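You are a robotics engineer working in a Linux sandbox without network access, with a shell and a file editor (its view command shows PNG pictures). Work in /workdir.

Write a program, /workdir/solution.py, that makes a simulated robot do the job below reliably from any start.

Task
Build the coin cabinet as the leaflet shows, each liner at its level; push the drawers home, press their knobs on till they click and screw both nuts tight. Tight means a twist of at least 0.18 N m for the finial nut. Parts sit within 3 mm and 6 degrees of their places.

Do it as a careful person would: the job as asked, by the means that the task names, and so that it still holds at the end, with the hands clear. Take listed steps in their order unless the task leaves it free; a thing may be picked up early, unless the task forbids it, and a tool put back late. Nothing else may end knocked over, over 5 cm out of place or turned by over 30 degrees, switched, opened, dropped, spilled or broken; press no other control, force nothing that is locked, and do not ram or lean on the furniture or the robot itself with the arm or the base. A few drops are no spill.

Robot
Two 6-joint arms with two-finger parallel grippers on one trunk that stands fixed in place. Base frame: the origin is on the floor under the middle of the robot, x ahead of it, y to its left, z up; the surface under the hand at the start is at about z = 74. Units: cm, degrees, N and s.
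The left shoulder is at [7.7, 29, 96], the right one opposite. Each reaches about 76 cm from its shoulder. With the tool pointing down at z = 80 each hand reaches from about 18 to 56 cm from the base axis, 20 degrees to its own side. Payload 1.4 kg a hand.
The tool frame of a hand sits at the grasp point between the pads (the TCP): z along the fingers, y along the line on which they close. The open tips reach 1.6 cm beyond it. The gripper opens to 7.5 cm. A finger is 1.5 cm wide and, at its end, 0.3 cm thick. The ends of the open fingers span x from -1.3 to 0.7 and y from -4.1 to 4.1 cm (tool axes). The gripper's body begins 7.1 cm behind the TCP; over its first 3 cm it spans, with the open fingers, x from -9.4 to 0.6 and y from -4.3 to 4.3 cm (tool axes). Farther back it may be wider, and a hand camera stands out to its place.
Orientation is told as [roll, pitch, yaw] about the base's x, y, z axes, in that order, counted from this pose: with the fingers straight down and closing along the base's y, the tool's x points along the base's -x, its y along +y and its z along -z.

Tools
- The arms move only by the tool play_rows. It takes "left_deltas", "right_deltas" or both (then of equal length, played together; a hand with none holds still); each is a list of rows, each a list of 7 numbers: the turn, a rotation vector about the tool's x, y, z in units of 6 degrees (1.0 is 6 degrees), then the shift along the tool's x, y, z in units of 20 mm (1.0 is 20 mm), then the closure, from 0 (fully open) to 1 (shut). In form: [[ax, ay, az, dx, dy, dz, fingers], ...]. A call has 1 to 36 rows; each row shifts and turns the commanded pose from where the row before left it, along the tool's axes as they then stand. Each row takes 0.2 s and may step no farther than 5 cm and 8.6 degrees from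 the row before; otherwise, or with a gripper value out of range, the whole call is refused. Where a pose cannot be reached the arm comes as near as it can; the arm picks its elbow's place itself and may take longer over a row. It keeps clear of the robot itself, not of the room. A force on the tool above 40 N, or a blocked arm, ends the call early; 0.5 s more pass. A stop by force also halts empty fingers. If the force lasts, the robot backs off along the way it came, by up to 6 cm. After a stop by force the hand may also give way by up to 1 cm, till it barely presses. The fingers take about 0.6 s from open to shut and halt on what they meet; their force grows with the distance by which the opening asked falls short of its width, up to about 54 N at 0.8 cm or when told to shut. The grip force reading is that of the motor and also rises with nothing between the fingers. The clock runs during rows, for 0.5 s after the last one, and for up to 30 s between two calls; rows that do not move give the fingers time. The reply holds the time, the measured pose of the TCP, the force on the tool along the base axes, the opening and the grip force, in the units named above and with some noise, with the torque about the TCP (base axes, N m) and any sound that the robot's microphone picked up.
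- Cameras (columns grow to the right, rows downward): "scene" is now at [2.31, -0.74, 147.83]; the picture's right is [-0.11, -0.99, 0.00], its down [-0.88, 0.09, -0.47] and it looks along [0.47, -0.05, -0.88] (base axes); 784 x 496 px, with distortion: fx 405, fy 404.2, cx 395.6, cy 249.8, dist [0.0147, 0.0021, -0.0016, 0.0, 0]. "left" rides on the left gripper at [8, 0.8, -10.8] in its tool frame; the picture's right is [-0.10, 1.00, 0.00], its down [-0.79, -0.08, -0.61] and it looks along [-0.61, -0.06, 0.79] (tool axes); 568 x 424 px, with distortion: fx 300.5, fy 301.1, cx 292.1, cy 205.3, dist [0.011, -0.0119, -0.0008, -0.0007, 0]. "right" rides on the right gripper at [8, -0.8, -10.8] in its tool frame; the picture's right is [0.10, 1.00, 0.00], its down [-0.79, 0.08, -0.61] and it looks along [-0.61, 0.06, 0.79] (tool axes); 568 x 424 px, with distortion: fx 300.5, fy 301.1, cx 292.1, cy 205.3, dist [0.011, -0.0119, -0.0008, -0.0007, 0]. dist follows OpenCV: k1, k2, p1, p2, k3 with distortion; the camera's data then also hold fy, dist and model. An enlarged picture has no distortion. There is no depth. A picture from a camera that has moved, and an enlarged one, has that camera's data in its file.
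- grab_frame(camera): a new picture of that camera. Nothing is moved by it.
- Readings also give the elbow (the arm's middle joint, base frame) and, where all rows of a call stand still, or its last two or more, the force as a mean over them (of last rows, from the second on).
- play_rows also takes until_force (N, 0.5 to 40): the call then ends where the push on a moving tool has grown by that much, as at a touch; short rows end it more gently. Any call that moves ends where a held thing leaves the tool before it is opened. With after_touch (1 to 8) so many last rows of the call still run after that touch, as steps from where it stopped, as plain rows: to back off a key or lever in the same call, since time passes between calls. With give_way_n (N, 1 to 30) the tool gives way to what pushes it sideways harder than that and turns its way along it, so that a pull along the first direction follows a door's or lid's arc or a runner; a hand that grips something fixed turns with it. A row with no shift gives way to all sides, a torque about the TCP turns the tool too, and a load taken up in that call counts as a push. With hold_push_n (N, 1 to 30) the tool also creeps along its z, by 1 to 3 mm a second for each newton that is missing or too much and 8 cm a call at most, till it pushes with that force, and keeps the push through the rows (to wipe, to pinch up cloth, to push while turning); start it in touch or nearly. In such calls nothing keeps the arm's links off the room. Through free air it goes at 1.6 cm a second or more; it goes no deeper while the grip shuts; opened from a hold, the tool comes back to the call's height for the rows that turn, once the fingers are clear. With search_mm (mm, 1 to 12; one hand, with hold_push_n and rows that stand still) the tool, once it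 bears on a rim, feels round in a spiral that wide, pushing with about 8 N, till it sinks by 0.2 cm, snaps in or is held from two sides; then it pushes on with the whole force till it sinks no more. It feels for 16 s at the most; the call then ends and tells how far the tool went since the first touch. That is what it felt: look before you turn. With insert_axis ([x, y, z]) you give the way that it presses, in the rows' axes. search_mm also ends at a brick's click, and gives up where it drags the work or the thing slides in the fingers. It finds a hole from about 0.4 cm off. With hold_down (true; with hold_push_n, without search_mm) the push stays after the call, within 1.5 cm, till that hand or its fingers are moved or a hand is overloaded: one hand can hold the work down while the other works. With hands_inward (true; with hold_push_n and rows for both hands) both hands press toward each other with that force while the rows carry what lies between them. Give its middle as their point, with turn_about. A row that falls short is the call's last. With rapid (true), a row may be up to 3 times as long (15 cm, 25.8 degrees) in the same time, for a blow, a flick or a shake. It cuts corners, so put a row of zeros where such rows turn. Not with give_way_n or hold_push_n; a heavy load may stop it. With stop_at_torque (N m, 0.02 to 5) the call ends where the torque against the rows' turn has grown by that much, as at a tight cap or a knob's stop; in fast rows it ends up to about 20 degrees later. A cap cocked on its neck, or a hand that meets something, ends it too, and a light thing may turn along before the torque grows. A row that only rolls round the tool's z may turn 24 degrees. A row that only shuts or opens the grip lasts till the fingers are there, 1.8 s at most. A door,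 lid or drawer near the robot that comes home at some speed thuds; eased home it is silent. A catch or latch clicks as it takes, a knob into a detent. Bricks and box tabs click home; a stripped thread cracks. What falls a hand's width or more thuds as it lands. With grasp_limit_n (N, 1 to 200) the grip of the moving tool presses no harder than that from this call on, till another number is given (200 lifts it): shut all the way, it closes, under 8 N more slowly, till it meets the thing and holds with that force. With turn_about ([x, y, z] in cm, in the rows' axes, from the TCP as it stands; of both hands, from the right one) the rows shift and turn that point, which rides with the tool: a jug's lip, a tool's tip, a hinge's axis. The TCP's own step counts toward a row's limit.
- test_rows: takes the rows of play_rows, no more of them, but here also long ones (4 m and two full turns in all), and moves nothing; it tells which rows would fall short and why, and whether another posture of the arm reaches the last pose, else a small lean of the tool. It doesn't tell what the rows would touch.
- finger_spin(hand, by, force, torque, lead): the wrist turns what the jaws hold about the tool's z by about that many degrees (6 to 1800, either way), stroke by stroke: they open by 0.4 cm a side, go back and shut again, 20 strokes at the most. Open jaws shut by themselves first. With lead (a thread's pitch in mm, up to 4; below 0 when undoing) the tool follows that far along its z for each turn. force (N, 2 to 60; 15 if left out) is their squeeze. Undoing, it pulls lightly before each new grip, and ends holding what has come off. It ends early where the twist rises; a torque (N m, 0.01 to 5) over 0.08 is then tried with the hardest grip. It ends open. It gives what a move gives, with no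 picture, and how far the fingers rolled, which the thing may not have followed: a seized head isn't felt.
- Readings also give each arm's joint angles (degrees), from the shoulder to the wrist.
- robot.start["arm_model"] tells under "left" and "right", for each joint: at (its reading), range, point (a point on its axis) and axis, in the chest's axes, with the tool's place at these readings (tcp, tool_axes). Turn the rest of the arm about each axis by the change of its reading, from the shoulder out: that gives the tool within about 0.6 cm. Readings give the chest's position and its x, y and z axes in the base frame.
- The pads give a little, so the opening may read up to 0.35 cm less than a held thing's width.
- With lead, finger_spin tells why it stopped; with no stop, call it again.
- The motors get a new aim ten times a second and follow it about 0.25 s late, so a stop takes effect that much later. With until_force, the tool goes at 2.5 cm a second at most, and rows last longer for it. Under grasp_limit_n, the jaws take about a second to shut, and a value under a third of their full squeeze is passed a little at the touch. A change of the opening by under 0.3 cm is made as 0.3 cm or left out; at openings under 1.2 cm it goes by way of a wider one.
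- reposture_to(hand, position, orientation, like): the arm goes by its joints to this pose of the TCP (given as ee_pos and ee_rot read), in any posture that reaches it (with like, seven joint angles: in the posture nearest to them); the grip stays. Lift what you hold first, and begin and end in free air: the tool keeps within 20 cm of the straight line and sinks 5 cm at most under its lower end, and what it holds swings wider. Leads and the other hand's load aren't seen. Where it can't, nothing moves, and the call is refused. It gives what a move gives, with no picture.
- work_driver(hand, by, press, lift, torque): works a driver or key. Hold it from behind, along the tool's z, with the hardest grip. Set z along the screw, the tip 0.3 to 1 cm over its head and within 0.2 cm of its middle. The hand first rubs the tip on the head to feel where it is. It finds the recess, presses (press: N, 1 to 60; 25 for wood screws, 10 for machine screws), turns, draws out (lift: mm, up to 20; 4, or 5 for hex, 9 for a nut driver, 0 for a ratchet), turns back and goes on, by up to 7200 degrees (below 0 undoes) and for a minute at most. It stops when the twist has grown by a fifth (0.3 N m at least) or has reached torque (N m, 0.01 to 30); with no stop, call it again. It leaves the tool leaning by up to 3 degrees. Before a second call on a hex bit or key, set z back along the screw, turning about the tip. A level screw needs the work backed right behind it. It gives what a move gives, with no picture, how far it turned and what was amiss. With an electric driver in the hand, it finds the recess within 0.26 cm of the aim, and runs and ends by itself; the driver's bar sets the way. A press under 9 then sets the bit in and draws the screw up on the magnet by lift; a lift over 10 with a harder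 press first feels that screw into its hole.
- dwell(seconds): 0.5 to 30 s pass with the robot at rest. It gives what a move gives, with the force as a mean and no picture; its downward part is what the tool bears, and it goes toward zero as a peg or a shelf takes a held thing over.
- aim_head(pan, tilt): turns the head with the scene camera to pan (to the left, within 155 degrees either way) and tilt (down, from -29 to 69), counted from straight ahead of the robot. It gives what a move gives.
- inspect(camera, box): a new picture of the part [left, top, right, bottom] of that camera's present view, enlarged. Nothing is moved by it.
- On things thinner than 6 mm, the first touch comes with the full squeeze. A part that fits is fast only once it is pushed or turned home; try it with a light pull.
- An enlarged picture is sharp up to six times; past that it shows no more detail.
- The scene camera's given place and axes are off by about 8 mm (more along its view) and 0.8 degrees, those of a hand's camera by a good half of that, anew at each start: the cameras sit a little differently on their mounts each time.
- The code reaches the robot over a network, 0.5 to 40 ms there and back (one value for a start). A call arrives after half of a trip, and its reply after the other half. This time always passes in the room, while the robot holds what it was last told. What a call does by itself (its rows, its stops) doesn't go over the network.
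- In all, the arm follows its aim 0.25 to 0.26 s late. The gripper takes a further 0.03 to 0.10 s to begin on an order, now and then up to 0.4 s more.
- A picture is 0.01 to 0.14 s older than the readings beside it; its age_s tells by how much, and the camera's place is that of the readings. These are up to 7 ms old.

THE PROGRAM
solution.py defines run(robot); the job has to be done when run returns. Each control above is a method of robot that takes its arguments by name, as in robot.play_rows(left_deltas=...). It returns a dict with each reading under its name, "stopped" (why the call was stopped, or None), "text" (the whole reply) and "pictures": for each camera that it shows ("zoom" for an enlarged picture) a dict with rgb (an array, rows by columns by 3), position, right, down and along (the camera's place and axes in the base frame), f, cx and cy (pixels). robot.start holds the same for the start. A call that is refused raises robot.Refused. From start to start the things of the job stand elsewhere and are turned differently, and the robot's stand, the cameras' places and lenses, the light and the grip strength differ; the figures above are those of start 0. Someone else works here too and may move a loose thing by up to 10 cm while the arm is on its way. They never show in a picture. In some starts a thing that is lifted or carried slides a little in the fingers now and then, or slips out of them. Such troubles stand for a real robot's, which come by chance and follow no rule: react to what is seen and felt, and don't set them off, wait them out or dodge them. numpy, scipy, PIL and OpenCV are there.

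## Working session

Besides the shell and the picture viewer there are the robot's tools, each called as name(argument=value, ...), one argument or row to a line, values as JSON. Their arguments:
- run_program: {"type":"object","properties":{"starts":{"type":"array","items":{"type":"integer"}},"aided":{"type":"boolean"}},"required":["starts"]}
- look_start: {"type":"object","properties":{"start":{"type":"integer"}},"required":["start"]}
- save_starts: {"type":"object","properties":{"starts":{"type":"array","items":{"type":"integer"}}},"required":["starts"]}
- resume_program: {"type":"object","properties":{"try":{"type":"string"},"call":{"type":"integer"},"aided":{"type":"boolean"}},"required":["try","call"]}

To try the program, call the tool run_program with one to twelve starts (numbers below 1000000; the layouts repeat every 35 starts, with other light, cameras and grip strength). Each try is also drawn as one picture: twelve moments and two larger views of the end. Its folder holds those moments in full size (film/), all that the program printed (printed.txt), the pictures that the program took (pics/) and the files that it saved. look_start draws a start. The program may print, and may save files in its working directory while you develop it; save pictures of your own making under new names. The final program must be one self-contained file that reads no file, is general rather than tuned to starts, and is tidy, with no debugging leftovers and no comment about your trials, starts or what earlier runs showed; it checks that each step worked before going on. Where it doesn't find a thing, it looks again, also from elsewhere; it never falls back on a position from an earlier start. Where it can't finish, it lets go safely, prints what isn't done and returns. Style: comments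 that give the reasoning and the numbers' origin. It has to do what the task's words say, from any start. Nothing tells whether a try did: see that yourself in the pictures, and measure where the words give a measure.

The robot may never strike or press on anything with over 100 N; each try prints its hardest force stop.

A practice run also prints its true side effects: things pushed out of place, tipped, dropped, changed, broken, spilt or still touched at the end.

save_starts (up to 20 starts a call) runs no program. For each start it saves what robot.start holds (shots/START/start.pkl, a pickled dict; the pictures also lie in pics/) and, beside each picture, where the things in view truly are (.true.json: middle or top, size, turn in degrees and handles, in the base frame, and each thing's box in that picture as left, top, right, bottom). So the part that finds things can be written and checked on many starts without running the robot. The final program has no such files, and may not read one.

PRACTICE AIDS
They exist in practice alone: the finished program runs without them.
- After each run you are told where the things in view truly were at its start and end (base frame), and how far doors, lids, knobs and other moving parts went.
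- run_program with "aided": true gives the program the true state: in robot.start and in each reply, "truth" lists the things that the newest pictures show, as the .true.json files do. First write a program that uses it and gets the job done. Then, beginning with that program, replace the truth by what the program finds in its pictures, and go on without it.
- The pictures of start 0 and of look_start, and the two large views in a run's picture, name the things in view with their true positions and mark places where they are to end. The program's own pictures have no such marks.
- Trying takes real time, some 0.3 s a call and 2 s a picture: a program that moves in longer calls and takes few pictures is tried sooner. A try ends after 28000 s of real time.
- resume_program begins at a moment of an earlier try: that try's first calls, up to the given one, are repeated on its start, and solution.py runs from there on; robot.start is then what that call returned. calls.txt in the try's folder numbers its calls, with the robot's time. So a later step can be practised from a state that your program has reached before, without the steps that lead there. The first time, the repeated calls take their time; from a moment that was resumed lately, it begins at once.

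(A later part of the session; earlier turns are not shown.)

```bash
cd /workdir; cat src/h_bench.py src/y_run.py
```

```text
# ---------------------------------------------------------------------------
# The bench: what lies where, kept up to date by looking
# ---------------------------------------------------------------------------
class Part(Body):
    way_out = None      # how to draw it out of a seat in which it has stuck
    doubted = False     # a close look has not shown it where it should be

    def __init__(self, kind, name=None):
        super().__init__(name or kind, SHAPES[kind])
        self.kind, self.found = kind, False

    @property
    def middle(self):
        return at(self.world, self.shape.corners.mean(0))


def lying(kind, x, y, z, yaw):
    """The pose of a round part that lies on its side on the level z, its lower end pointing along yaw."""
    heights, radii = SHAPES[kind].profile.T
    return flat_pose(x, y, z + radii.max(), yaw) @ pose(((heights[0] + heights[-1]) / 2, 0, 0), rot(EY, -90))


def resting(shift, angle):
    """The doubt in the pose of a thing that stands flat on something."""
    return spread((shift, shift, 0.04), (0.3, 0.3, angle))


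# The trays have places for these kinds: the tray, then x, y, z and turn on it.
SIDE_HOLDERS = ('left tray', [(10.0, y, TRAY_HEIGHT, yaw) for y in both(9) for yaw in both(90)])
HOLDERS = {'left side': SIDE_HOLDERS, 'right side': SIDE_HOLDERS, 'back': ('left tray', [(15.2, 0, TRAY_HEIGHT, 0)]),
           'drawer': ('left tray', [(x, y, TRAY_HEIGHT, 0) for x in (-15.97, -3.57) for y in both(7.5)]),
           'top': ('right tray', [(10.8, 7.2, TOP_REST, 0)]), 'board': ('right tray', [(15.25, -9.54, TRAY_HEIGHT, 0)])}
KNOWN, ON_TABLE = resting(0.1, 0.4), spread((0.1, 0.1, 0.005), (0.03, 0.03, 0.4))
TABLE_FRONT = -21.0     # the table's front edge, from the trays' middles
SEEN = 0.7      # the share of its visible outline that a part must show to count as being there


class Bench:
    def __init__(self, robot):
        self.robot = robot
        self.arms = self.left, self.right = Arm(robot, 'left', 1), Arm(robot, 'right', -1)
        self.left.other, self.right.other = self.right, self.left
        self.head, self.wide, self.order = Body('head camera', T=camera_pose(robot.start['pictures']['scene'])), None, None
        self.holders, self.homes, self.between, self.views, self.false_leads = [], {}, None, [], []
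        self.trays = {kind: Part(kind) for kind in ('left tray', 'right tray')}
        self.plinth, self.back, self.top, self.board = (Part(kind) for kind in ('plinth', 'back', 'top', 'board'))
        self.sides = [Part('left side'), Part('right side')]
        self.liners = {colour: Part(colour, colour + ' liner') for colour in WELL_RADII}
        self.drawers, self.knobs, self.nuts = ([Part(kind, f'{kind} {i + 1}') for i in range(n)]
                                               for kind, n in (('drawer', 4), ('knob', 4), ('nut', 2)))
        self.parts = [*self.liners.values(), self.top, self.plinth, *self.sides, self.back, *self.drawers,
                      self.board, *self.nuts, *self.knobs]
        self.fixtures = {'table': Body('table', slab((0, 120), both(100), (TABLE_Z - 10, TABLE_Z))),
                         'plate': Body('plate', slab(*PLATE)), 'mast': Body('mast', slab(*MAST))}

    def things(self, *but):
        """All that stands on the table and whose place is known."""
        return [p for p in [*self.trays.values(), *self.parts] if all(b.found and b not in but for b in p.lineage())]

    def family(self, body):
        """The body and all that is built into it or stands on it."""
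        return [body] + [p for p in self.parts if p.found and body in p.lineage()[1:]]

    def obstacles(self, *but):
        return self.things(*but) + list(self.fixtures.values())

    def level_at(self, point):
        """The height of what a thing lies on at this point: a tray or the table."""
        for tray in self.trays.values():
            if tray.found and np.all(np.abs(at(inv(tray.T), point)[:2]) < tray.shape.hi[0, :2]):
                return TABLE_Z + TRAY_HEIGHT
        return TABLE_Z

    def head_view(self, points=None):
        if points is None:
            view = self.wide = View(self.robot.grab_frame(camera='scene')['pictures']['scene'], self.head)
        else:
            view = enlarged(self.robot, 'scene', self.wide, points)
        for arm in self.arms:
            view.cover_balls(*arm.balls())
        view.cover(corners((0, -44, PLATE[2][1]), (PLATE[0][1] + 0.3, 44, PLATE[2][1])))
        return view

    def turn_head(self, pan, tilt):
        """What is known of how the head's camera sits on its mount holds for any turn of the head."""
        before = camera_pose(self.robot.grab_frame(camera='scene')['pictures']['scene'])
        self.robot.aim_head(pan=pan, tilt=tilt)
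        after = camera_pose(self.robot.grab_frame(camera='scene')['pictures']['scene'])
        self.head.T = after @ inv(before) @ self.head.T

    def overview(self):
        """The whole table, and the part within the arms' reach in twelve enlarged pieces."""
        wide = self.head_view()
        pixels = np.clip(wide.project(corners((17, -56, 75), (72, 58, 88)))[0], 0, wide.size)
        columns, rows = (np.linspace(lo, hi, n + 1) for lo, hi, n in zip(pixels.min(0), pixels.max(0), (4, 3)))
        return Overview([wide] + [self.head_view(wide.on_level(corners(lo, hi), TABLE_Z)) for lo, hi in (
            ((columns[i], rows[j]), (columns[i + 1], rows[j + 1])) for i in range(4) for j in range(3))])

    def spot(self, part, starts, overview, doubt=(0.4, 4), enough=SEEN):
        """Fit the part from each of the poses and keep the best fit, if it is good enough.

        With no overview, the last look's pictures serve.
        """
        others, family, best, before = self.things(part), self.family(part), None, part.T
        for T in starts:
            part.T, part.cov = T, resting(*doubt)
            outline = at(T, part.shape.corners)
            if len({self.level_at(corner) for corner in outline}) > 1:
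                # It may lean on a tray's edge.
                part.cov = spread((doubt[0], doubt[0], 0.35), (2, 2, doubt[1]))
            views = self.views
            if overview:
                views = sorted(overview.views[1:] or overview.views, key=lambda v: -v.shows(v.project(outline)[0]).sum())
                views = overview.views[:1] if part in self.trays.values() else views[:2]
            share, count = support(fit(views, family, [part], others + family), family)
            crowded = any(np.linalg.norm(p.middle - part.middle) < 1.4 + 3 * (p.kind == part.kind == 'drawer') for p in others)
            log('   spot', part.name, part.T[:3, 3], round(yaw_of(part.T)), round(share, 2), count, crowded)  #DBG
            if share > enough and count >= 12 and not crowded and (not overview or overview.coloured(part)):
                # Each sample that finds no edge outweighs three that do.
                merit = count * (1 - 3 * (1 - share) / share)
                if best is None or merit > best[0]:
                    best = (merit, part.T)
                    part.share = share  #DBG
        part.found = best is not None
        part.T, part.cov = best[1] if best else before, part.cov * 0.1 + KNOWN
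        return part.found

    def search(self, part, overview):
        """Look for a flat or upright part: first in its holder, then anywhere."""
        near = None
        if part.kind in HOLDERS and self.trays[HOLDERS[part.kind][0]].found:
            tray, places = HOLDERS[part.kind]
            starts = [self.trays[tray].T @ flat_pose(*place) for place in places]
            # The drawers are alike and are numbered as they lie; the sides' holders are compared.
            groups = [[T] for T in starts] if part.kind == 'drawer' else [starts]
            if any(self.spot(part, group, overview, (0.15, 1.5)) for group in groups):
                return True
            near = (starts[0][:3, 3], 32)
        yaws = np.arange(0, 360 if part.kind in ('top', 'drawer') else 180, 5)
        for count in (4, 12):
            starts = []
            for T in overview.guesses(part.kind, TABLE_Z + 0.4, yaws, count, near):
                # The guess lies right in the picture; slide it along its ray onto what it stands on.
                face = at(T, FACES[part.kind][0] * EZ)
                rise = self.level_at(at(T, part.shape.corners.mean(0))) - T[2, 3]
                starts.append(shifted(T, (face - overview.eye) * rise / (face - overview.eye)[2]))
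            if part.kind in ('left side', 'right side', 'board'):
                starts += [T @ flat_pose(0, 0, 0, 180) for T in starts]
            if self.spot(part, starts, overview):
                return True
        return False

    def attitudes(self, kind, x, y):
        """The poses in which a nut or a knob may have come to rest with its middle over this point."""
        level = self.level_at((x, y, 0))
        holders = [self.trays['right tray'].T @ pose((*place, TRAY_HEIGHT + 0.68)) for place in KNOB_HOLDERS]
        holders = [T for T in holders if math.hypot(T[0, 3] - x, T[1, 3] - y) < 1.6]
        if kind == 'knob' and holders:
            return holders
        standing = pose((x, y, level)) if kind == 'nut' else pose((x, y, level + KNOB_LENGTH), rot(EX, 180))
        return [standing] + [lying(kind, x, y, level, yaw) for yaw in range(0, 360, 15)]

    def search_brass(self, overview):
        """Explain the patches of brass by the nuts and knobs that are still missing, the likeliest first."""
        level, missing = TABLE_Z + 1.6, [p for p in self.nuts + self.knobs if not p.found]
        # The floor beyond the table's front edge, the wall and the leaflet may show any colour.
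        beyond = Body('beyond', slab((-50, TABLE_FRONT), both(90), (-0.1, 0)), self.between)
        beyond.shape.solid(both(50), (-90, -63), (-0.1, 0))
        beyond.shape.solid((21, 60), both(35), (-0.1, 0))
        mask, leads = overview.brass(level, [p for p in self.things() if p not in self.trays.values()] + [beyond]), []
        while missing and len(leads) < 24:
            _, most, _, (j, i) = cv2.minMaxLoc(cv2.GaussianBlur(mask, (0, 0), 7))
            if most < 0.45:
                break
            ray = np.r_[MAP_CORNER + np.array([i, j]) * MAP_STEP, level] - overview.eye
            point = overview.eye + ray * (self.level_at(overview.eye + ray) + 1.0 - overview.eye[2]) / ray[2]
            probes = [Body(kind, SHAPES[kind], T) for kind in sorted({p.kind for p in missing}) for T in self.attitudes(kind, *point[:2])]
            for probe in probes:
                # Knobs mostly lie or stand in a holder, and nuts mostly stand.
                odd = probe.T[2, 2] < (0.5 if probe.name == 'nut' else -0.5)
                probe.merit = overview.explain(mask, level, probe) - 0.06 * odd
                probe.merit -= 0.15 * any(np.linalg.norm(point - lead) < 1.5 for lead in self.false_leads)
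            leads.append(sorted(probes, key=lambda p: -p.merit))
            log('  brass', point[:2], [(p.name, '%.2f' % p.merit, p.T[:3, 2].round(1)) for p in leads[-1][:3]])  #DBG
            mask[cv2.dilate(overview.silhouette(leads[-1][0], level, np.zeros(2), MAP_SIZE), np.ones((5, 5))) > 0] = 0
            cv2.circle(mask, (j, i), 8, 0, -1)
        for probes in sorted(leads, key=lambda probes: -probes[0].merit):
            probes = [p for p in probes if any(p.name == part.kind and not part.found for part in missing)]
            if probes and probes[0].merit > 0.58:
                best = probes[0]
                part = next(p for p in missing if p.kind == best.name and not p.found)
                self.spot(part, [p.T for p in probes[:5] if p.name == best.name and p.merit > best.merit - 0.04], overview, (0.05, 4), 0.4)

    def calibrate(self, views, seen):
        """The parts' known sizes and levels tell the true height and tilt of the head's camera."""
        self.head.cov = spread((0.01, 0.01, 1.2), (0.8, 0.8, 0.01))
        for part in seen:
            part.cov = part.cov + spread((1.5, 1.5, 0), (0, 0, 1))
        fit(views, seen, [self.head] + seen, seen, [])
        self.head.cov = spread(0.15, 0.1)
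        for part in seen:
            part.cov = KNOWN
        log('calibrated', gap(self.head.T, self.head_given) * (1, 1, 1, 57, 57, 57))  #DBG

    def find_trays(self, overview):
        """The trays, which have to be known first. The liners and the top show where the right one is."""
        kit = [*self.liners.values(), self.top]
        for part in kit:
            foot = TABLE_Z + (TOP_REST if part is self.top else TRAY_HEIGHT)
            part.T = overview.guesses(part.kind, foot, np.arange(0, 360 if part is self.top else 180, 5), 1)[0]
            part.cov = spread((0.3, 0.3, 0.3), (0.5, 0.5, 2))
        for views in (overview.views[:1], overview.views[1:]):
            self.calibrate(views, kit)
        overview = Overview(overview.views)
        near, likely = (np.mean([p.middle for p in kit], 0), 15), self.top.T @ inv(flat_pose(*HOLDERS['top'][1][0]))
        for tray, riders in zip(reversed(self.trays.values()), ([self.top, self.board], [self.back, *self.drawers])):
            # A tray's own outline is faint, so what it usually holds is fitted with it.
            for i, part in enumerate(riders):
                places = HOLDERS[part.kind][1]
                part.T, part.parent, part.found = flat_pose(*places[i % len(places)]), tray, True
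            starts = overview.guesses(tray.kind, TABLE_Z, np.arange(-5, 6), 5, near)
            self.spot(tray, [flat_pose(*likely[:2, 3], TABLE_Z, yaw_of(likely)), *starts], overview, (0.4, 1), 0.35)
            tray.cov = resting(0.4, 1)
            fit(overview.views[1:], [tray, *riders], [tray], [tray, *riders])
            for part in riders:
                part.parent, part.found = None, False
            # The left tray stands level with the right one.
            likely = tray.T @ pose((0, 56.5, 0))
            near = (likely[:3, 3], 5)
        for tray in self.trays.values():
            self.holders.append(Body('holders', Shape(), parent=tray))
            for lo, hi in zip(tray.shape.lo[1:], tray.shape.hi[1:]):
                self.holders[-1].shape.solid(*zip(lo, hi))
        return overview

    def note_trays(self):
        """Remember where the trays belong. The wall is 34.5 cm to the right of the right one's middle;
        it gets 2.5 cm more, since the wrist is bulkier sideways than its balls."""
        self.homes = {tray: tray.T for tray in self.trays.values()}
        left, right = self.homes.values()
        self.between = nudged(left, gap(right, left) / 2)
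        self.fixtures['wall'] = Body('wall', slab(both(70), (-60, -32), (0, 100)), right)

    def read_leaflet(self, overview):
        quad = sheet_corners(overview.views[0], overview.table)
        if quad is None:
            return
        right, left = overview.views[0].on_level(quad[2:], TABLE_Z)
        across = unit(left - right)
        T = pose((left + right) / 2, np.c_[np.cross(across, EZ), across, EZ] @ rot(EY, SHEET_LEAN))
        self.fixtures['leaflet'] = Body('leaflet', slab((-0.8, 8), both(SHEET[0] / 2 + 1), (0, SHEET[1] + 1)), T)
        points = overview.eye + 80 * overview.views[0].rays(quad)
        view = self.head_view(points)
        self.order = liner_order(view, view.project(points)[0])

    def faces_front(self, part, plate, view):
        """Whether brass shows at this point of the part's front; None if that face is out of sight."""
        point, eye = at(part.world, [plate]), view.camera.world[:3, 3]
        pixel = view.project(point)[0]
        if unit(eye - point[0]) @ part.world[:3, 0] > -0.2 or hidden(point, eye, self.things(part))[0] or not view.shows(pixel)[0]:
            return None
        across = np.linspace(-7, 7, 57)
        blue = log_colour(view.sample(view.rgb, view.project(at(part.world, plate + across[:, None] * EY))[0]))[:, 1]
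        # Brass is about 0.55 less blue than the mahogany on both sides of it.
        return np.median(blue[np.abs(across) > 3]) - np.median(blue[np.abs(across) < 1.9]) > 0.2

    def orient_plinth(self):
        """Turn the plinth's frame so that its brass plate is in front. Returns whether that could be seen."""
        view = self.head_view(at(self.plinth.T, corners((-7, -9, 0), (7, 9, 2))))
        for _ in range(2):
            brass = self.faces_front(self.plinth, np.array([-6.68, 0, 0.86]), view)
            if not brass:
                self.plinth.T = self.plinth.T @ flat_pose(0, 0, 0, 180)
            if brass is not None:
                return True
        return False

    def in_sight(self, part, view):
        """Whether most of the part's upper side is in the picture, and behind no arm and no other thing."""
        lo, hi = (f(at(part.world, part.shape.corners), 0) for f in (np.min, np.max))
        points = lo + (hi - lo) * [(x, y, 1) for x in (0.2, 0.5, 0.8) for y in (0.2, 0.5, 0.8)]
        return np.mean(view.shows(view.project(points)[0]) & ~hidden(points, view.camera.world[:3, 3], self.things(part))) > 0.7

    def find_cabinet(self, overview):
        """Once something stands on the plinth it is looked for as a whole, and stays an obstacle in any case."""
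        T = self.plinth.T
        grid = [flat_pose(x, y, 0, yaw) for x in range(-10, 11, 4) for y in range(-10, 11, 4) for yaw in (-20, 0, 20)]
        for starts, doubt in (([T], (0.2, 2)), ([T], (1.2, 8)), ([T @ G for G in grid], (1.5, 8))):
            seen = self.spot(self.plinth, starts, overview if len(starts) == 1 else Overview(overview.views[:1]), doubt)
            self.plinth.found = True
            if seen:
                self.plinth.T = flat_pose(*self.plinth.T[:2, 3], TABLE_Z, yaw_of(self.plinth.T))
                return
        raise Trouble('the cabinet is not seen')

    def survey(self, overview):
        """Check that the loose parts are where they were last seen, and search for those that are not."""
        first = not all(tray.found for tray in self.trays.values())
        if first:
            self.head_given = self.head.T.copy()  #DBG
            overview = self.find_trays(overview)
        if self.order is None:
            self.read_leaflet(overview)
        for part in self.parts:
            if part is self.plinth and len(self.family(part)) > 1:
                self.find_cabinet(overview)
            elif part.found and part.parent is None and (part.doubted or self.in_sight(part, overview.views[0])):
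                part.doubted = False
                if not self.spot(part, [part.T], overview, (0.2, 2), 0.55):
                    self.spot(part, [part.T], overview, (1.2, 8))
        for part in self.parts:
            if not part.found and part.kind in FACES:
                self.search(part, overview)
        if first:
            self.calibrate(overview.views[1:], self.things())
            self.note_trays()
            overview = Overview(overview.views)
        self.search_brass(overview)

    def look(self, arms, focus, head=None, close=None, enough=0.5):
        """Measure the bodies in focus, a dict of their doubts, and the hands' poses with them.

        head and close are points round which the head's and the hands' cameras add an enlarged picture.
        Returns whether all the bodies were seen about where they were expected.
        """
        self.views = []
        for arm in arms:
            self.views += [arm.view()] + ([] if close is None else [arm.view(close)])
        if head is not None:
            self.views.append(self.head_view(head))
        return self.measure(arms, focus, enough)

    def measure(self, arms, focus, enough=0.5):
        """Lay the shapes over the last pictures one by one, then make one scene of what was matched."""
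        dump(self, arms, self.views, focus)  #DBG
        things, middle = self.things(), at(arms[0].tool.T, (-3, 0, 3)) if arms else self.plinth.middle
        # The things around steady the hands' poses. What is built into something else moves with it.
        around = [p for p in things if p not in focus and not isinstance(p.shape, Turned)
                  and all(arm in arms or arm.tool not in p.lineage() for arm in self.arms)]
        around.sort(key=lambda p: box_distance(at(inv(p.world), [middle]), *(b[None] for b in p.shape.bounds))[0, 0])
        # The nearest that show at all are taken, and those that show most in each picture.
        counts = np.array([[Trace(view, p, things, 0).count for p in around] for view in self.views])
        chosen = [*np.flatnonzero(counts.sum(0) > 10)[:6], *(k for row in counts for k in np.argsort(-row)[:2] if row[k] > 10)]
        around = [around[k] for k in dict.fromkeys(chosen)]
        seen, tools = list(focus) + around, [arm.tool for arm in arms]
        free = list(dict.fromkeys([*tools, *focus, *(p.lineage()[-1] for p in seen), self.head]))
        slopes = [arm.expect() for arm in arms]
        doubts = {body: body.cov for body in focus}
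        for body, doubt in focus.items():
            body.cov = doubt
        start, tries = [b.T for b in free], []
        standing = [p for p in seen if p.lineage()[-1] not in tools]
        # A tray's outline is faint and the plinth's is often hidden, so what stands on them counts with them.
        groups = [seen] + [self.family(b) if b is self.plinth or b in self.trays.values() else [b] for b in focus]
        # A search can take one edge of a thin part for the other, so it has to prove itself against none.
        for views, wide in ((self.views, True), (self.views, False), (self.views[::-1], True)):
            set_poses(free, start)
            traces = []
            for view in views:
                eye = view.camera.lineage()[-1]
                searches = [(standing, [eye])] + [([p for p in seen if b in p.lineage()], [
                    b] + [t for t in tools if t is not eye and t in b.lineage()]) for b in focus]
                for t in fit([view], seen, free, things, searches * wide):
                    t.commit()
                    traces.append(t)
            refine(traces, free, start, (40, 15, 6, 3, 2, 2))
            tries.append((np.array([support(traces, group)[0] for group in groups]), [b.T for b in free]))
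            if tries[-1][0].min() > 0.87:
                break
        set_poses(free, max(tries, key=lambda entry: np.log(entry[0] + 0.05).sum())[1])
        traces = fit(self.views, seen, free, things, [], start)
        shares, counts = np.array([support(traces, group) for group in groups]).T
        good = shares[0] > 0.5 and np.all(shares[1:] > enough) and np.all(counts >= 12)
        log(' look', snap(self.views, seen, things), good, [round(float(e[0].mean()), 2) for e in tries], *[f'{a.name} {gap(a.tool.T, T) * (1, 1, 1, 57, 57, 57)}' for a, T in zip(arms, start)], *[f'\n      {b.name} {gap(b.T, start[free.index(b)]) * (1, 1, 1, 57, 57, 57)} ' + ' '.join('%.2f/%d' % support([t for t in traces if t.view is v], [b]) for v in self.views) for b in focus], '|', *['%d' % (100 * support(traces, [p])[0]) for p in around])  #DBG
        for body, doubt in doubts.items():
            body.cov = doubt if not good else ON_TABLE if body is self.plinth else KNOWN
        if good:
            for arm, J in zip(arms, slopes):
                arm.learn(J)
            # What only helped keeps its height and tilt, which would otherwise wander from look to look.
            for body, T in zip(free, start):
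                if body in things and body not in focus:
                    body.T = nudged(T, gap(body.T, T) * (1, 1, 0, 0, 0, 1))
        else:
            set_poses(free, start)
        return good
def run(robot):
    job, resume = dev_job(robot)
    for name, step in job.steps():
        if resume and name != resume:
            continue
        resume = None
        checkpoint(job, name)
        if name == STOP:
            return
        try:
            if not job.attempt(name, step):
                print('not done:', name)
                break
        except Exception:
            log(traceback.format_exc())
            print('failed at', name, traceback.format_exc()[-200:])
            return
    else:
        print('all done')
    checkpoint(job, 'end')
    job.finish()
```

```bash
cd /workdir; cat src/g_arm.py src/i_grips.py
```

```text
# ---------------------------------------------------------------------------
# Driving an arm
# ---------------------------------------------------------------------------
TIPS = ((0, 0, FINGERTIP), (0, 0, -2), (-2, 0, 0))      # points that span the pads


class Trouble(Exception):
    """Something did not go as planned; the step may be tried again."""


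def finger_outline():
    """The edges of the open fingers that the hand's own camera sees against the room."""
    s = Shape()
    s.step = 0.1
    inner = [(-3.933, 0, -3), (-2.987, 0, -1.5), (-2.06, 0, 0), (-0.652, 0, 1.6), (0.519, 0, 1.6)]
    outer = [(0.519 + 0.046 * (FINGERTIP - z), y, z) for z, y in
             ((1.6, 0.203), (0.3, 0.412), (-1, 0.557), (-2.3, 0.981), (-3.6, 1.481), (-4.9, 1.949))]
    for hand, chain in itertools.product(both(1), (inner, outer)):
        points = (np.array(chain) + (0, 3.805, 0)) * (1, hand, 1)
            s.edge(a, b)
    return s


def read_pose(reply, name):
    R = Rotation.from_euler('xyz', reply[name + '_ee_rot'], degrees=True).as_matrix()
    return pose(reply[name + '_ee_pos'], R @ np.diag([-1.0, 1, -1]))


class Arm(Limb):
    # N m for each degree by which a joint is held off its aim, from pressing on the table.
    STIFFNESS = np.array([5.0, 6.0, 5.0, 0.5, 0.32, 0.19])

    def __init__(self, robot, name, side):
        super().__init__(side)
        self.robot, self.name, self.closure = robot, name, 0.0
        self.held, self.grip, self.heard = None, None, ''
        self.tool = Body(name + ' hand')
        self.q = self.aim = posture(read_pose(robot.start, name), self.base)[0]
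        self.read(robot.start)
        # The camera's true place on the hand shows in where it sees the fingers.
        picture = robot.start['pictures'][name]
        self.camera = Body(name + ' camera', None, inv(read_pose(robot.start, name)) @ camera_pose(picture),
                           spread(0.5, 0.5), self.tool)
        dark = np.clip(picture['rgb'].max(2, keepdims=True), 55, 120).repeat(3, 2)
        fit([View({**picture, 'rgb': dark}, self.camera)], [Body('fingers', finger_outline(), parent=self.tool)],
            [self.camera], [])

    def read(self, reply):
        q = posture(read_pose(reply, self.name), self.base)[0]
        kept = np.r_[np.ones(12), np.full(6, math.exp(-np.abs(q - self.q) @ JOINT_REACH / 40))]
        self.errors = self.errors * kept
        self.doubt = self.doubt * np.outer(kept, kept) + np.diag((1 - kept ** 2) * np.r_[np.zeros(12), self.DRIFT ** 2])
        self.q, self.opening = q, reply[self.name + '_opening']
        self.force = np.array(reply.get(self.name + '_mean force', reply[self.name + '_wrist_force']))
        self.torque = np.array(reply[self.name + '_torque'])
        self.tool.T = self.forward(q)[1]

    def expect(self):
        """Make ready for a fit: how unsure the hand's pose is. Returns its slopes by the errors."""
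        T = self.tool.T = self.forward(self.q)[1]
        J = np.array([gap(self.forward(self.q, self.errors + 1e-4 * e)[1], T) for e in np.eye(18)]).T / 1e-4
        self.doubt[12:, 12:] += np.diag((0.25 * self.DRIFT) ** 2)
        self.tool.cov = J @ self.doubt @ J.T
        return J

    def learn(self, J):
        """Carry the pose that a fit found for the hand over into the errors (a Kalman step)."""
        gain = self.doubt @ J.T @ np.linalg.inv(self.tool.cov)
        self.errors = self.errors + gain @ gap(self.tool.T, self.forward(self.q)[1])
        self.doubt = self.doubt - gain @ (self.tool.cov - self.tool.found_cov) @ gain.T
        self.tool.T = self.forward(self.q)[1]

    def view(self, points=None):
        """A picture from the hand's camera, enlarged round the points if there are any."""
        if points is None:
            view = self.wide = View(self.robot.grab_frame(camera=self.name)['pictures'][self.name], self.camera)
        else:
            view = enlarged(self.robot, self.name, self.wide, points)
        solids = [corners((-9.4, -4.5, -8.5), (1.1, 4.5, -6.5))]
        for hand, pair in itertools.product(both(1), zip(FINGER, FINGER[1:])):
            solids.append([(x, hand * (self.opening / 2 + y), z) for z, lo, hi, t in pair for x in (lo, hi) for y in (0, t)])
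        for solid in solids:
            view.cover(at(self.tool.T, solid))
        view.usable = cv2.erode(view.usable, np.ones((5, 5)))
        view.cover_balls(*self.other.balls())
        return view

    def rows(self, aims):
        T = skeleton(np.vstack([self.aim, aims]), self.base)[1]
        steps = [inv(A) @ B for A, B in zip(T, T[1:])]
        self.aim = np.array(aims[-1])
        return [[float(v) for v in (*np.degrees(rotvec(D)) / 6, *D[:3, 3] / 2, self.closure)] for D in steps]

    def holds(self):
        """Whether the fingers are still as far apart as the held part is wide; the pads give by up to 0.35 cm."""
        return self.held is not None and self.opening > max(self.grip.width - 0.4, self.grip.width / 3)

    def heed(self, reply):
        """Take in the readings after a move. Returns why it was stopped, if it was."""
        self.read(reply)
        self.other.read(reply)
        self.heard += str(reply.get('heard', ''))
        # A row that is out of reach also ends the call.
        stopped = reply['stopped'] or next((f'fell short in {why}' for key, why in reply.items() if 'out of reach' in key), None)
        if stopped:
            self.aim = self.q
            self.shyness += 0.5 * ("robot's body" in stopped)
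        return stopped

    def play(self, aims, **options):
        """Run through the aims, one a row. A stop is trouble, unless the held part has only shifted in the fingers."""
        while len(aims):
            stopped, done = self.heed(self.robot.play_rows(**{self.name + '_deltas': self.rows(aims[:36])}, **options)), 36
            if stopped:
                row = re.search(r'row (\d+).*left the tool', stopped)
                if not (row and self.holds()):
                    raise Trouble(f'the {self.name} arm {stopped}')
                done = int(row[1])
            aims = np.vstack([self.paced([aims[done - 1]], 6), *aims[done:]]) if stopped else aims[done:]

    def twist(self, way, torque):
        """Turn through the postures, one a row, from where the hand is. Returns whether the torque grew by so much."""
        self.aim = way[0]
        stopped = self.heed(self.robot.play_rows(**{self.name + '_deltas': self.rows(way[1:])}, stop_at_torque=torque))
        if stopped and 'torque' not in stopped:
            raise Trouble(f'the {self.name} arm {stopped}')
        return bool(stopped)

    def paced(self, way, speed, start=None):
        """Aims, one a row, that run from the present aim through the postures at speed (cm/s)."""
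        way = np.vstack([self.aim if start is None else start, way])
        fine = np.vstack([way[:1]] + [np.linspace(a, b, 2 + int(np.abs(b - a).max()))[1:] for a, b in zip(way, way[1:])])
        T = skeleton(fine, self.base)[1]
        shift = np.linalg.norm(np.diff(T[:, :3, 3], axis=0), axis=1)
        angle = np.degrees(Rotation.from_matrix(T[1:, :3, :3] @ np.swapaxes(T[:-1, :3, :3], 1, 2)).magnitude())
        # A row lasts 0.2 s and may turn by 8.6 degrees. The first and last rows are shorter.
        clock = np.r_[0, np.cumsum(np.maximum(shift / (0.2 * speed), angle / min(8, speed)) + 1e-9)]
        for n in itertools.count(1):
            share = np.minimum(1, np.minimum(np.arange(1, n + 1), np.arange(n, 0, -1)) / 2.5)
            if share.sum() >= clock[-1]:
                times = np.cumsum(share) * clock[-1] / share.sum()
                return np.array([np.interp(times, clock, joint) for joint in fine.T]).T

    def follow(self, way, speed=18):
        """Run through the postures in free air, slowing down at each so as not to cut its corner."""
        # At rest in free air a joint stays within its friction of the aim; if not, the aim is misjudged.
        if np.any(np.abs(self.aim - self.q) > (0.7, 0.9, 0.9, 1.5, 1.5, 1.5)):
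            self.aim = self.q
        aims = np.vstack([self.aim] + [self.paced([b], speed, a) for a, b in zip([self.aim, *way], way)])
        try:
            self.play(aims[1:])
        except Trouble:
            # The way that it came is known to be free.
            k = (np.abs(aims - self.q) @ JOINT_REACH).argmin()
            if k > 1 and (self.holds() or not self.held):
                self.play(self.paced(aims[max(k - 4, 0):k - 1][::-1], 6))
            raise

    def relax(self):
        """Take the aim back to where the arm is, so that it presses on nothing."""
        self.play(self.paced([self.q], 6))

    def reach(self, poses):
        q, slack = self.backward(np.array(poses))
        if np.min(slack) < -1:
            raise Trouble(f'the {self.name} arm cannot reach there')
        return q

    def slide(self, T, speed=6):
        """Go straight to the pose, keeping the lag by which the arm now trails its aim."""
        self.play(self.paced(self.reach(line(self.tool.T, T)) + self.aim - self.q, speed))

    def miss(self, T, points):
        """How far the worst of the points (in the tool's frame) lies from where T would put it."""
        return np.linalg.norm(at(T, points) - at(self.tool.T, points), axis=1).max()

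    def settle(self, T, points=TIPS, within=0.07, tries=6):
        """Creep onto the pose. The joints stick and slip by a millimetre, so this takes a few goes."""
        if self.miss(T, points) > 5:
            raise Trouble(f'the {self.name} hand is far from where it should be')
        if self.miss(T, points) > 0.5:
            self.slide(T)
        for _ in range(tries):
            if self.miss(T, points) < within:
                break
            self.play(self.paced([self.aim + 0.7 * (self.reach(T) - self.q)], 6))

    def lead(self, force, point):
        """By how much the aim has to lead for the hand to exert the force (N) at a point."""
        T, local = self.tool.T, at(inv(self.tool.T), point)
        moves = (at_many(self.forward(self.q + 1e-3 * np.eye(6))[1], local) - at(T, local)) / math.radians(1e-3)
        return moves @ force / 100 / self.STIFFNESS

    def softness(self, direction, point):
        """By how many cm the point gives way for each newton along the direction."""
        ahead = self.forward(self.q + self.lead(direction, point))[1]
        return (at(ahead @ inv(self.tool.T), point) - point) @ direction

    def open_to(self, opening, **options):
        self.closure = float(np.clip(1 - opening / FULL_OPENING, 0, 1))
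        self.play([self.aim], **options)


def at_many(T, point):
    return T[:, :3, :3] @ point + T[:, :3, 3]


def enlarged(robot, name, view, points):
    """A new picture of that part of the view in which the points lie."""
    pixels = np.clip(view.project(np.asarray(points))[0], 0, view.size)
    middle, span = (pixels.max(0) + pixels.min(0)) / 2, np.ptp(pixels, axis=0)
    # Enlarging stays sharp up to six times.
    half = view.size * np.clip((span / view.size).max() + 0.02, 1 / 6, 1) / 2
    middle = np.clip(middle, half, view.size - half)
    box = [int(c) for c in (*(middle - half), *(middle + half))]
    return View(robot.inspect(camera=name, box=box)['pictures']['zoom'], view.camera)
# ---------------------------------------------------------------------------
# Ways to hold each part, and the choice of arm, grip and, if need be, a place to change grip
# ---------------------------------------------------------------------------
SPARE = 0.4         # the least gap between an opened finger and the part
PANELS = {'left side': 1.2, 'right side': 1.2, 'back': 3.0, 'board': 1.8}    # cm that clear their holders


class Grip:
    """The tool's pose in a part's frame, the width between the fingers, and how much it is disliked.

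    back is how far the hand draws back along its fingers to be well clear of the part. A grip that is
    not firm will do to move a part, but not to fit it.
    """

    def __init__(self, T, width, cost, back=2.8, firm=True):
        self.T, self.width, self.cost, self.back, self.firm = T, width, cost, back, firm


def drawn_back(T, distance):
    """One tool pose or many, drawn back along the fingers."""
    return shifted(T, -np.asarray(distance)[..., None] * T[..., :3, 2])


def pinches(tips, across, tilts, width, cost=0.0, down=-EZ, firm=True):
    """Grips that close along across and reach down to one of the tips, leaning by the tilts."""
    grips = []
    for tip, tilt, y in itertools.product(tips, tilts, (across, -across)):
        z = rot(across, tilt) @ down
        # A leaning finger reaches the tip with its lower corner, 0.72 cm from its middle.
        end = tip + 0.72 * np.clip(tilt / 30, -1, 1) * np.cross(across, z)
        T = pose(end - FINGERTIP * z, np.c_[np.cross(y, z), y, z])
        grips.append(Grip(T, width, cost + 0.3 * (tilt / 60) ** 2, firm=firm))
    return grips


def grip_table():
    leans, fine = range(-75, 76, 15), range(-60, 61, 5)
    # A side is held above its upper rail, the drawer's front above the liner.
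    side = pinches([(x, 0, 9.5) for x in (-3.5, -1, 2)], EY, leans, 1.32)
    liner = pinches([(0, 0, 0.85)], EX, leans[1:-1], 0.42) + pinches([(0, 0, 0.85)], EY, leans[1:-1], 2.7, 1, firm=False)
    table = {
        'left side': side, 'right side': side,
        'back': pinches([(0, y, 9.6) for y in (-3, -1.5, 0, 1.5, 3)], EX, fine, 0.5),
        'drawer': [g for y in (-3.7, -2, 0, 2, 3.7) for g in pinches([(0.395, y, 1.15)], EX, leans[1:-1], 0.79, 0.03 * abs(y))]
        + pinches([(9.33, 0, 0.6)], EX, leans[2:-2], 0.48, 0.8)
        + pinches([(x, y, 0.6) for x in (4, 7) for y in both(5.475)], EY, leans[2:-2], 0.51, 0.8),
        'top': pinches([(-0.83, 0, 1.45)], EX, leans[1:-1], 3.86) + pinches([(-0.83, 0, 1.45)], EY, leans[1:-1], 5.92, 0.1),
        'board': pinches([(0, y, 2.3) for y in (-2.5, 0, 2.5)], EX, fine, 0.6),
        # At the end of its reach the hand lies so flat that its camera leaves only the nut's upper part to hold.
        'nut': pinches([(0, 0, 0.35)], EY, (-45, -30, 0, 30, 45), NUT_WIDTH)
        + pinches([(-0.3, 0, 0.75)], EY, (49, 53), NUT_WIDTH, 1, firm=False),
        # A knob is taken from the side at which it may lie uppermost.
        # One that lies in a tight place may be taken barely below its middle or by its two ends,
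        # and one that stands on its head from the side of its pin.
        'knob': pinches([(-0.62, 0, 1.25)], EY, (-15, 0, 15), 1.8, down=-EX)
        + pinches([(-0.62, 0, 1.5)], EY, (-55, -50, -45, -40, -35, -25), 1.8, down=-EX)
        + pinches([(-0.15, 0, 1.0)], EY, (-30, -15, 0, 15, 30), 1.8, 1.5, -EX, False)
        + pinches([(-0.62, 0, 0.55)] + [(-0.15, y, 0.55) for y in (-0.4, 0, 0.4)], EZ, (0,), 2.5, 2, -EX, False)
        + pinches([(-0.3, 0, 0.9)], EY, (45, 55), 1.8, 1.5, -EX, False),
        **dict.fromkeys(WELL_RADII, liner)}
    backs = np.arange(2.8, 7, 0.5)
    for kind, grips in table.items():
        def room(grip, opening, distances):
            balls = hand_balls(opening)
            T = np.array([drawn_back(grip.T, d) for d in distances])
            return clearance(placed(balls, T), balls[:, 3], [Body(kind, SHAPES[kind])])

        # Drop the grips for which the hand would run into the part itself, or takes long to get clear of it.
        table[kind] = []
        for grip in grips:
            clear = room(grip, 0, backs) > 0.7
            if clear.any() and (kind in ('nut', 'knob') or room(grip, grip.width + 2 * SPARE, (0, 1, 2)).min() > 0.1):
                grip.back = backs[clear.argmax()]
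                table[kind].append(grip)
    return table


def hooks(kind):
    """Grips that reach forward over the top edge of an upright panel, to pull it along by."""
    lo, hi = SHAPES[kind].bounds
    grips = []
    for y, tilt, lean, roll, facing in itertools.product(
            (-2.5, 0, 2.5), (15, 25, 35), (-40, -20, 0, 20, 40), both(90), (0, 180)):
        R = rot(EZ, facing) @ rot(EY, 180 - tilt) @ rot(EZ, roll) @ rot(EY, lean)
        # The pads meet the panel with their tips on one face and at its top edge on the other.
        width = (hi[0] - lo[0]) / math.cos(math.radians(tilt)) + 1.5 * math.sin(math.radians(tilt))
        grips.append(Grip(pose((0, y, hi[2] - 0.8) - 0.8 * R[:, 2], R), width, tilt / 30 + abs(lean) / 60 + abs(y) / 8))
    return grips


def pokes():
    """Ways to touch a face that looks along -x with the shut fingers' tips, in the frame of the point touched."""
    grips = []
    for dip, heading, roll in itertools.product(range(15, 91, 15), range(-45, 46, 15), range(0, 360, 90)):
        R = rot(EZ, heading) @ rot(EY, 90 + dip) @ rot(EZ, roll)
        tips = corners((-0.8, -0.3, FINGERTIP), (0.65, 0.3, FINGERTIP)) @ R.T
        foremost = tips[tips[:, 0] > tips[:, 0].max() - 0.01].mean(0)
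        # The hand's camera should be in front of the face, to see it.
        blind = R[0] @ (8, 0, -10.8) - foremost[0] > -2
        grips.append(Grip(pose(-foremost, R), 0, abs(heading) / 40 + 0.3 * (roll % 180 > 0) + 2 * blind))
    return grips


def spinners():
    """Grips for turning a nut. The grasp point lies beside the wrist's axis, so a small lean keeps the wrist
    more still. The nut lies well inside the pads, since at their straight edge it would be squeezed out."""
    return [pinches([(0, 0, 0.35)], EY, (tilt,), NUT_WIDTH)[0].T @ pose((0.35, 0, 0)) for tilt in (-8, 0, -16, 8)]


def twins(kind):
    """The turns about its own z after which a part of this kind looks the same."""
    count = 24 if kind in ('nut', 'knob') else 2 if kind == 'back' or kind in WELL_RADII else 1
    return [flat_pose(0, 0, 0, 360 * i / count) for i in range(count)]


class Stop:
    """A pose in which a part is taken or left, the way out of it (cm, base axes), and its cost.

    twin is the turn of the part that it stands for; short, at a seat, is how far from home the part is left.
    """

    def __init__(self, T, out, cost=0.0, twin=None, short=None):
        self.T, self.out, self.cost, self.twin, self.short = T, np.asarray(out, float), cost, twin, short


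def ease(arm, stops, grips, bodies=None, most=300, wary=False):
    """How well the arm can serve each stop with each grip: 0 at best, -inf if not at all.

    Without bodies only the joints are judged. With them, the most promising pairs are also checked
    for room: on the way in with the part, and on the way out with opened fingers. The other arm
    is taken to make way, unless wary.
    """
    T = np.array([s.T for s in stops])[:, None] @ np.array([g.T for g in grips])
    out = np.array([s.out for s in stops])[:, None]
    back = np.array([g.back for g in grips])
    keys = [drawn_back(T, back * k) for k in (0, 0.5, 1)] + [shifted(T, out * k) for k in (0.3, 0.65, 1)]
    q, slack = arm.backward(np.stack(keys, 2))
    slack = np.where(np.abs(np.diff(q[:, :, [2, 1, 0, 3, 4, 5]], axis=2)).max((2, 3)) < 45, slack.min(2), -1)
    score = np.where(slack > 1.5, -3 * np.exp(-slack / 5), -np.inf) - np.array([s.cost for s in stops])[:, None]
    score -= 2.5 * arm.unlucky(q).max(2)
    score[np.outer([s.short is not None for s in stops], [not g.firm for g in grips])] = -np.inf
    if bodies is None:
        return score
    # Each grip's best stops come first.
    order = np.argsort((np.argsort(np.argsort(-score, 0), 0) - 0.1 * score).ravel())[:most]
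    pairs = np.array(np.unravel_index(order[np.isfinite(score.ravel()[order])], score.shape)).T
    checked = np.full(score.shape, -np.inf)
    widths = np.array([g.width for g in grips])
    for width in set(widths[pairs[:, 1]]):
        i, j = pairs[widths[pairs[:, 1]] == width].T
        room = arm.room(q[i, j].reshape(-1, 6), bodies, width + 2 * SPARE, wary=wary).reshape(-1, 6).min(1)
        # As a last resort a finger may brush against something.
        least = np.where([grips[k].firm for k in j], 0.05, -0.2)
        checked[i, j] = np.where(room > least, score[i, j] - 2 * np.exp(-np.maximum(room, least) / 0.25), -np.inf)
    return checked


def pick_stops(part):
    out = PANELS.get(part.kind, 2.0) * EZ if part.way_out is None else part.way_out
    return [Stop(part.world @ S, out, twin=S) for S in twins(part.kind)]


def best_grip(arms, stops, grips, bodies, wary=False):
    """The arm and the grip that serve all of the stops best."""
    score = np.array([ease(arm, stops, grips, bodies, 600, wary).sum(0) - [g.cost for g in grips] for arm in arms])
    if not np.isfinite(score.max()):
        raise Trouble('no hand reaches there')
    k, j = np.unravel_index(score.argmax(), score.shape)
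    log('GRIP', arms[k].name, score.max(), grips[j].T[:3, 3], 'z', grips[j].T[:3, 2], 'x', grips[j].T[:3, 0])  #DBG
    return arms[k], grips[j]


class Move:
    """One carry: the arm, the grip, and the stops at its two ends."""

    def __init__(self, arm, grip, start, end, score):
        self.arm, self.grip, self.start, self.end, self.score = arm, grip, start, end, score


def best_move(arms, grips, starts, ends, bodies, spots):
    """The best carry from one of the starts to one of the ends, or the first of two by way of a spot.

    The bodies are in the way; spots() lists free places on the table.
    """
    dislike = np.array([g.cost for g in grips])
    take = {arm: ease(arm, starts, grips, bodies) - dislike for arm in arms}
    leave = {arm: ease(arm, ends, grips, bodies) for arm in arms}
    moves = []
    for arm in arms:
        total = take[arm].max(0) + leave[arm].max(0)
        j = total.argmax()
        moves.append(Move(arm, grips[j], starts[take[arm][:, j].argmax()], ends[leave[arm][:, j].argmax()], total[j]))
    # A change of grip costs about as much as a joint right at its limit.
    detour = 3.0
    if max(m.score for m in moves) < -detour - 1 and (places := spots()):
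        def totals(stops, obstacles):
            """Per stop the score of the best pair of carries, and the arm and grip of the first."""
            first, second = np.full((2, len(stops), len(arms), len(grips)), -np.inf)
            for k, arm in enumerate(arms):
                before, after = take[arm].max(0), leave[arm].max(0) - dislike
                used = np.flatnonzero(np.isfinite(np.maximum(before, after)))
                if len(used):
                    there = ease(arm, stops, [grips[j] for j in used], obstacles, 500)
                    first[:, k, used], second[:, k, used] = before[used] + there, after[used] + there
            first, second = first.reshape(len(stops), -1), second.reshape(len(stops), -1)
            return first.max(1) + second.max(1) - detour, first.argmax(1)

        rough = totals(places, None)[0]
        ranked = [places[i] for i in np.argsort(-rough) if np.isfinite(rough[i])]
        for batch in [ranked[:24]] + [ranked[24 + k::max(8, len(ranked) // 24)] for k in range(8)]:
            if batch:
                total, first = totals(batch, bodies)
                i = total.argmax()
                k, j = divmod(first[i], len(grips))
                moves.append(Move(arms[k], grips[j], starts[take[arms[k]][:, j].argmax()], batch[i], total[i]))
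                if total[i] > -detour - 2.5:
                    break
    move = max(moves, key=lambda m: m.score)
    return move if np.isfinite(move.score) else None
```

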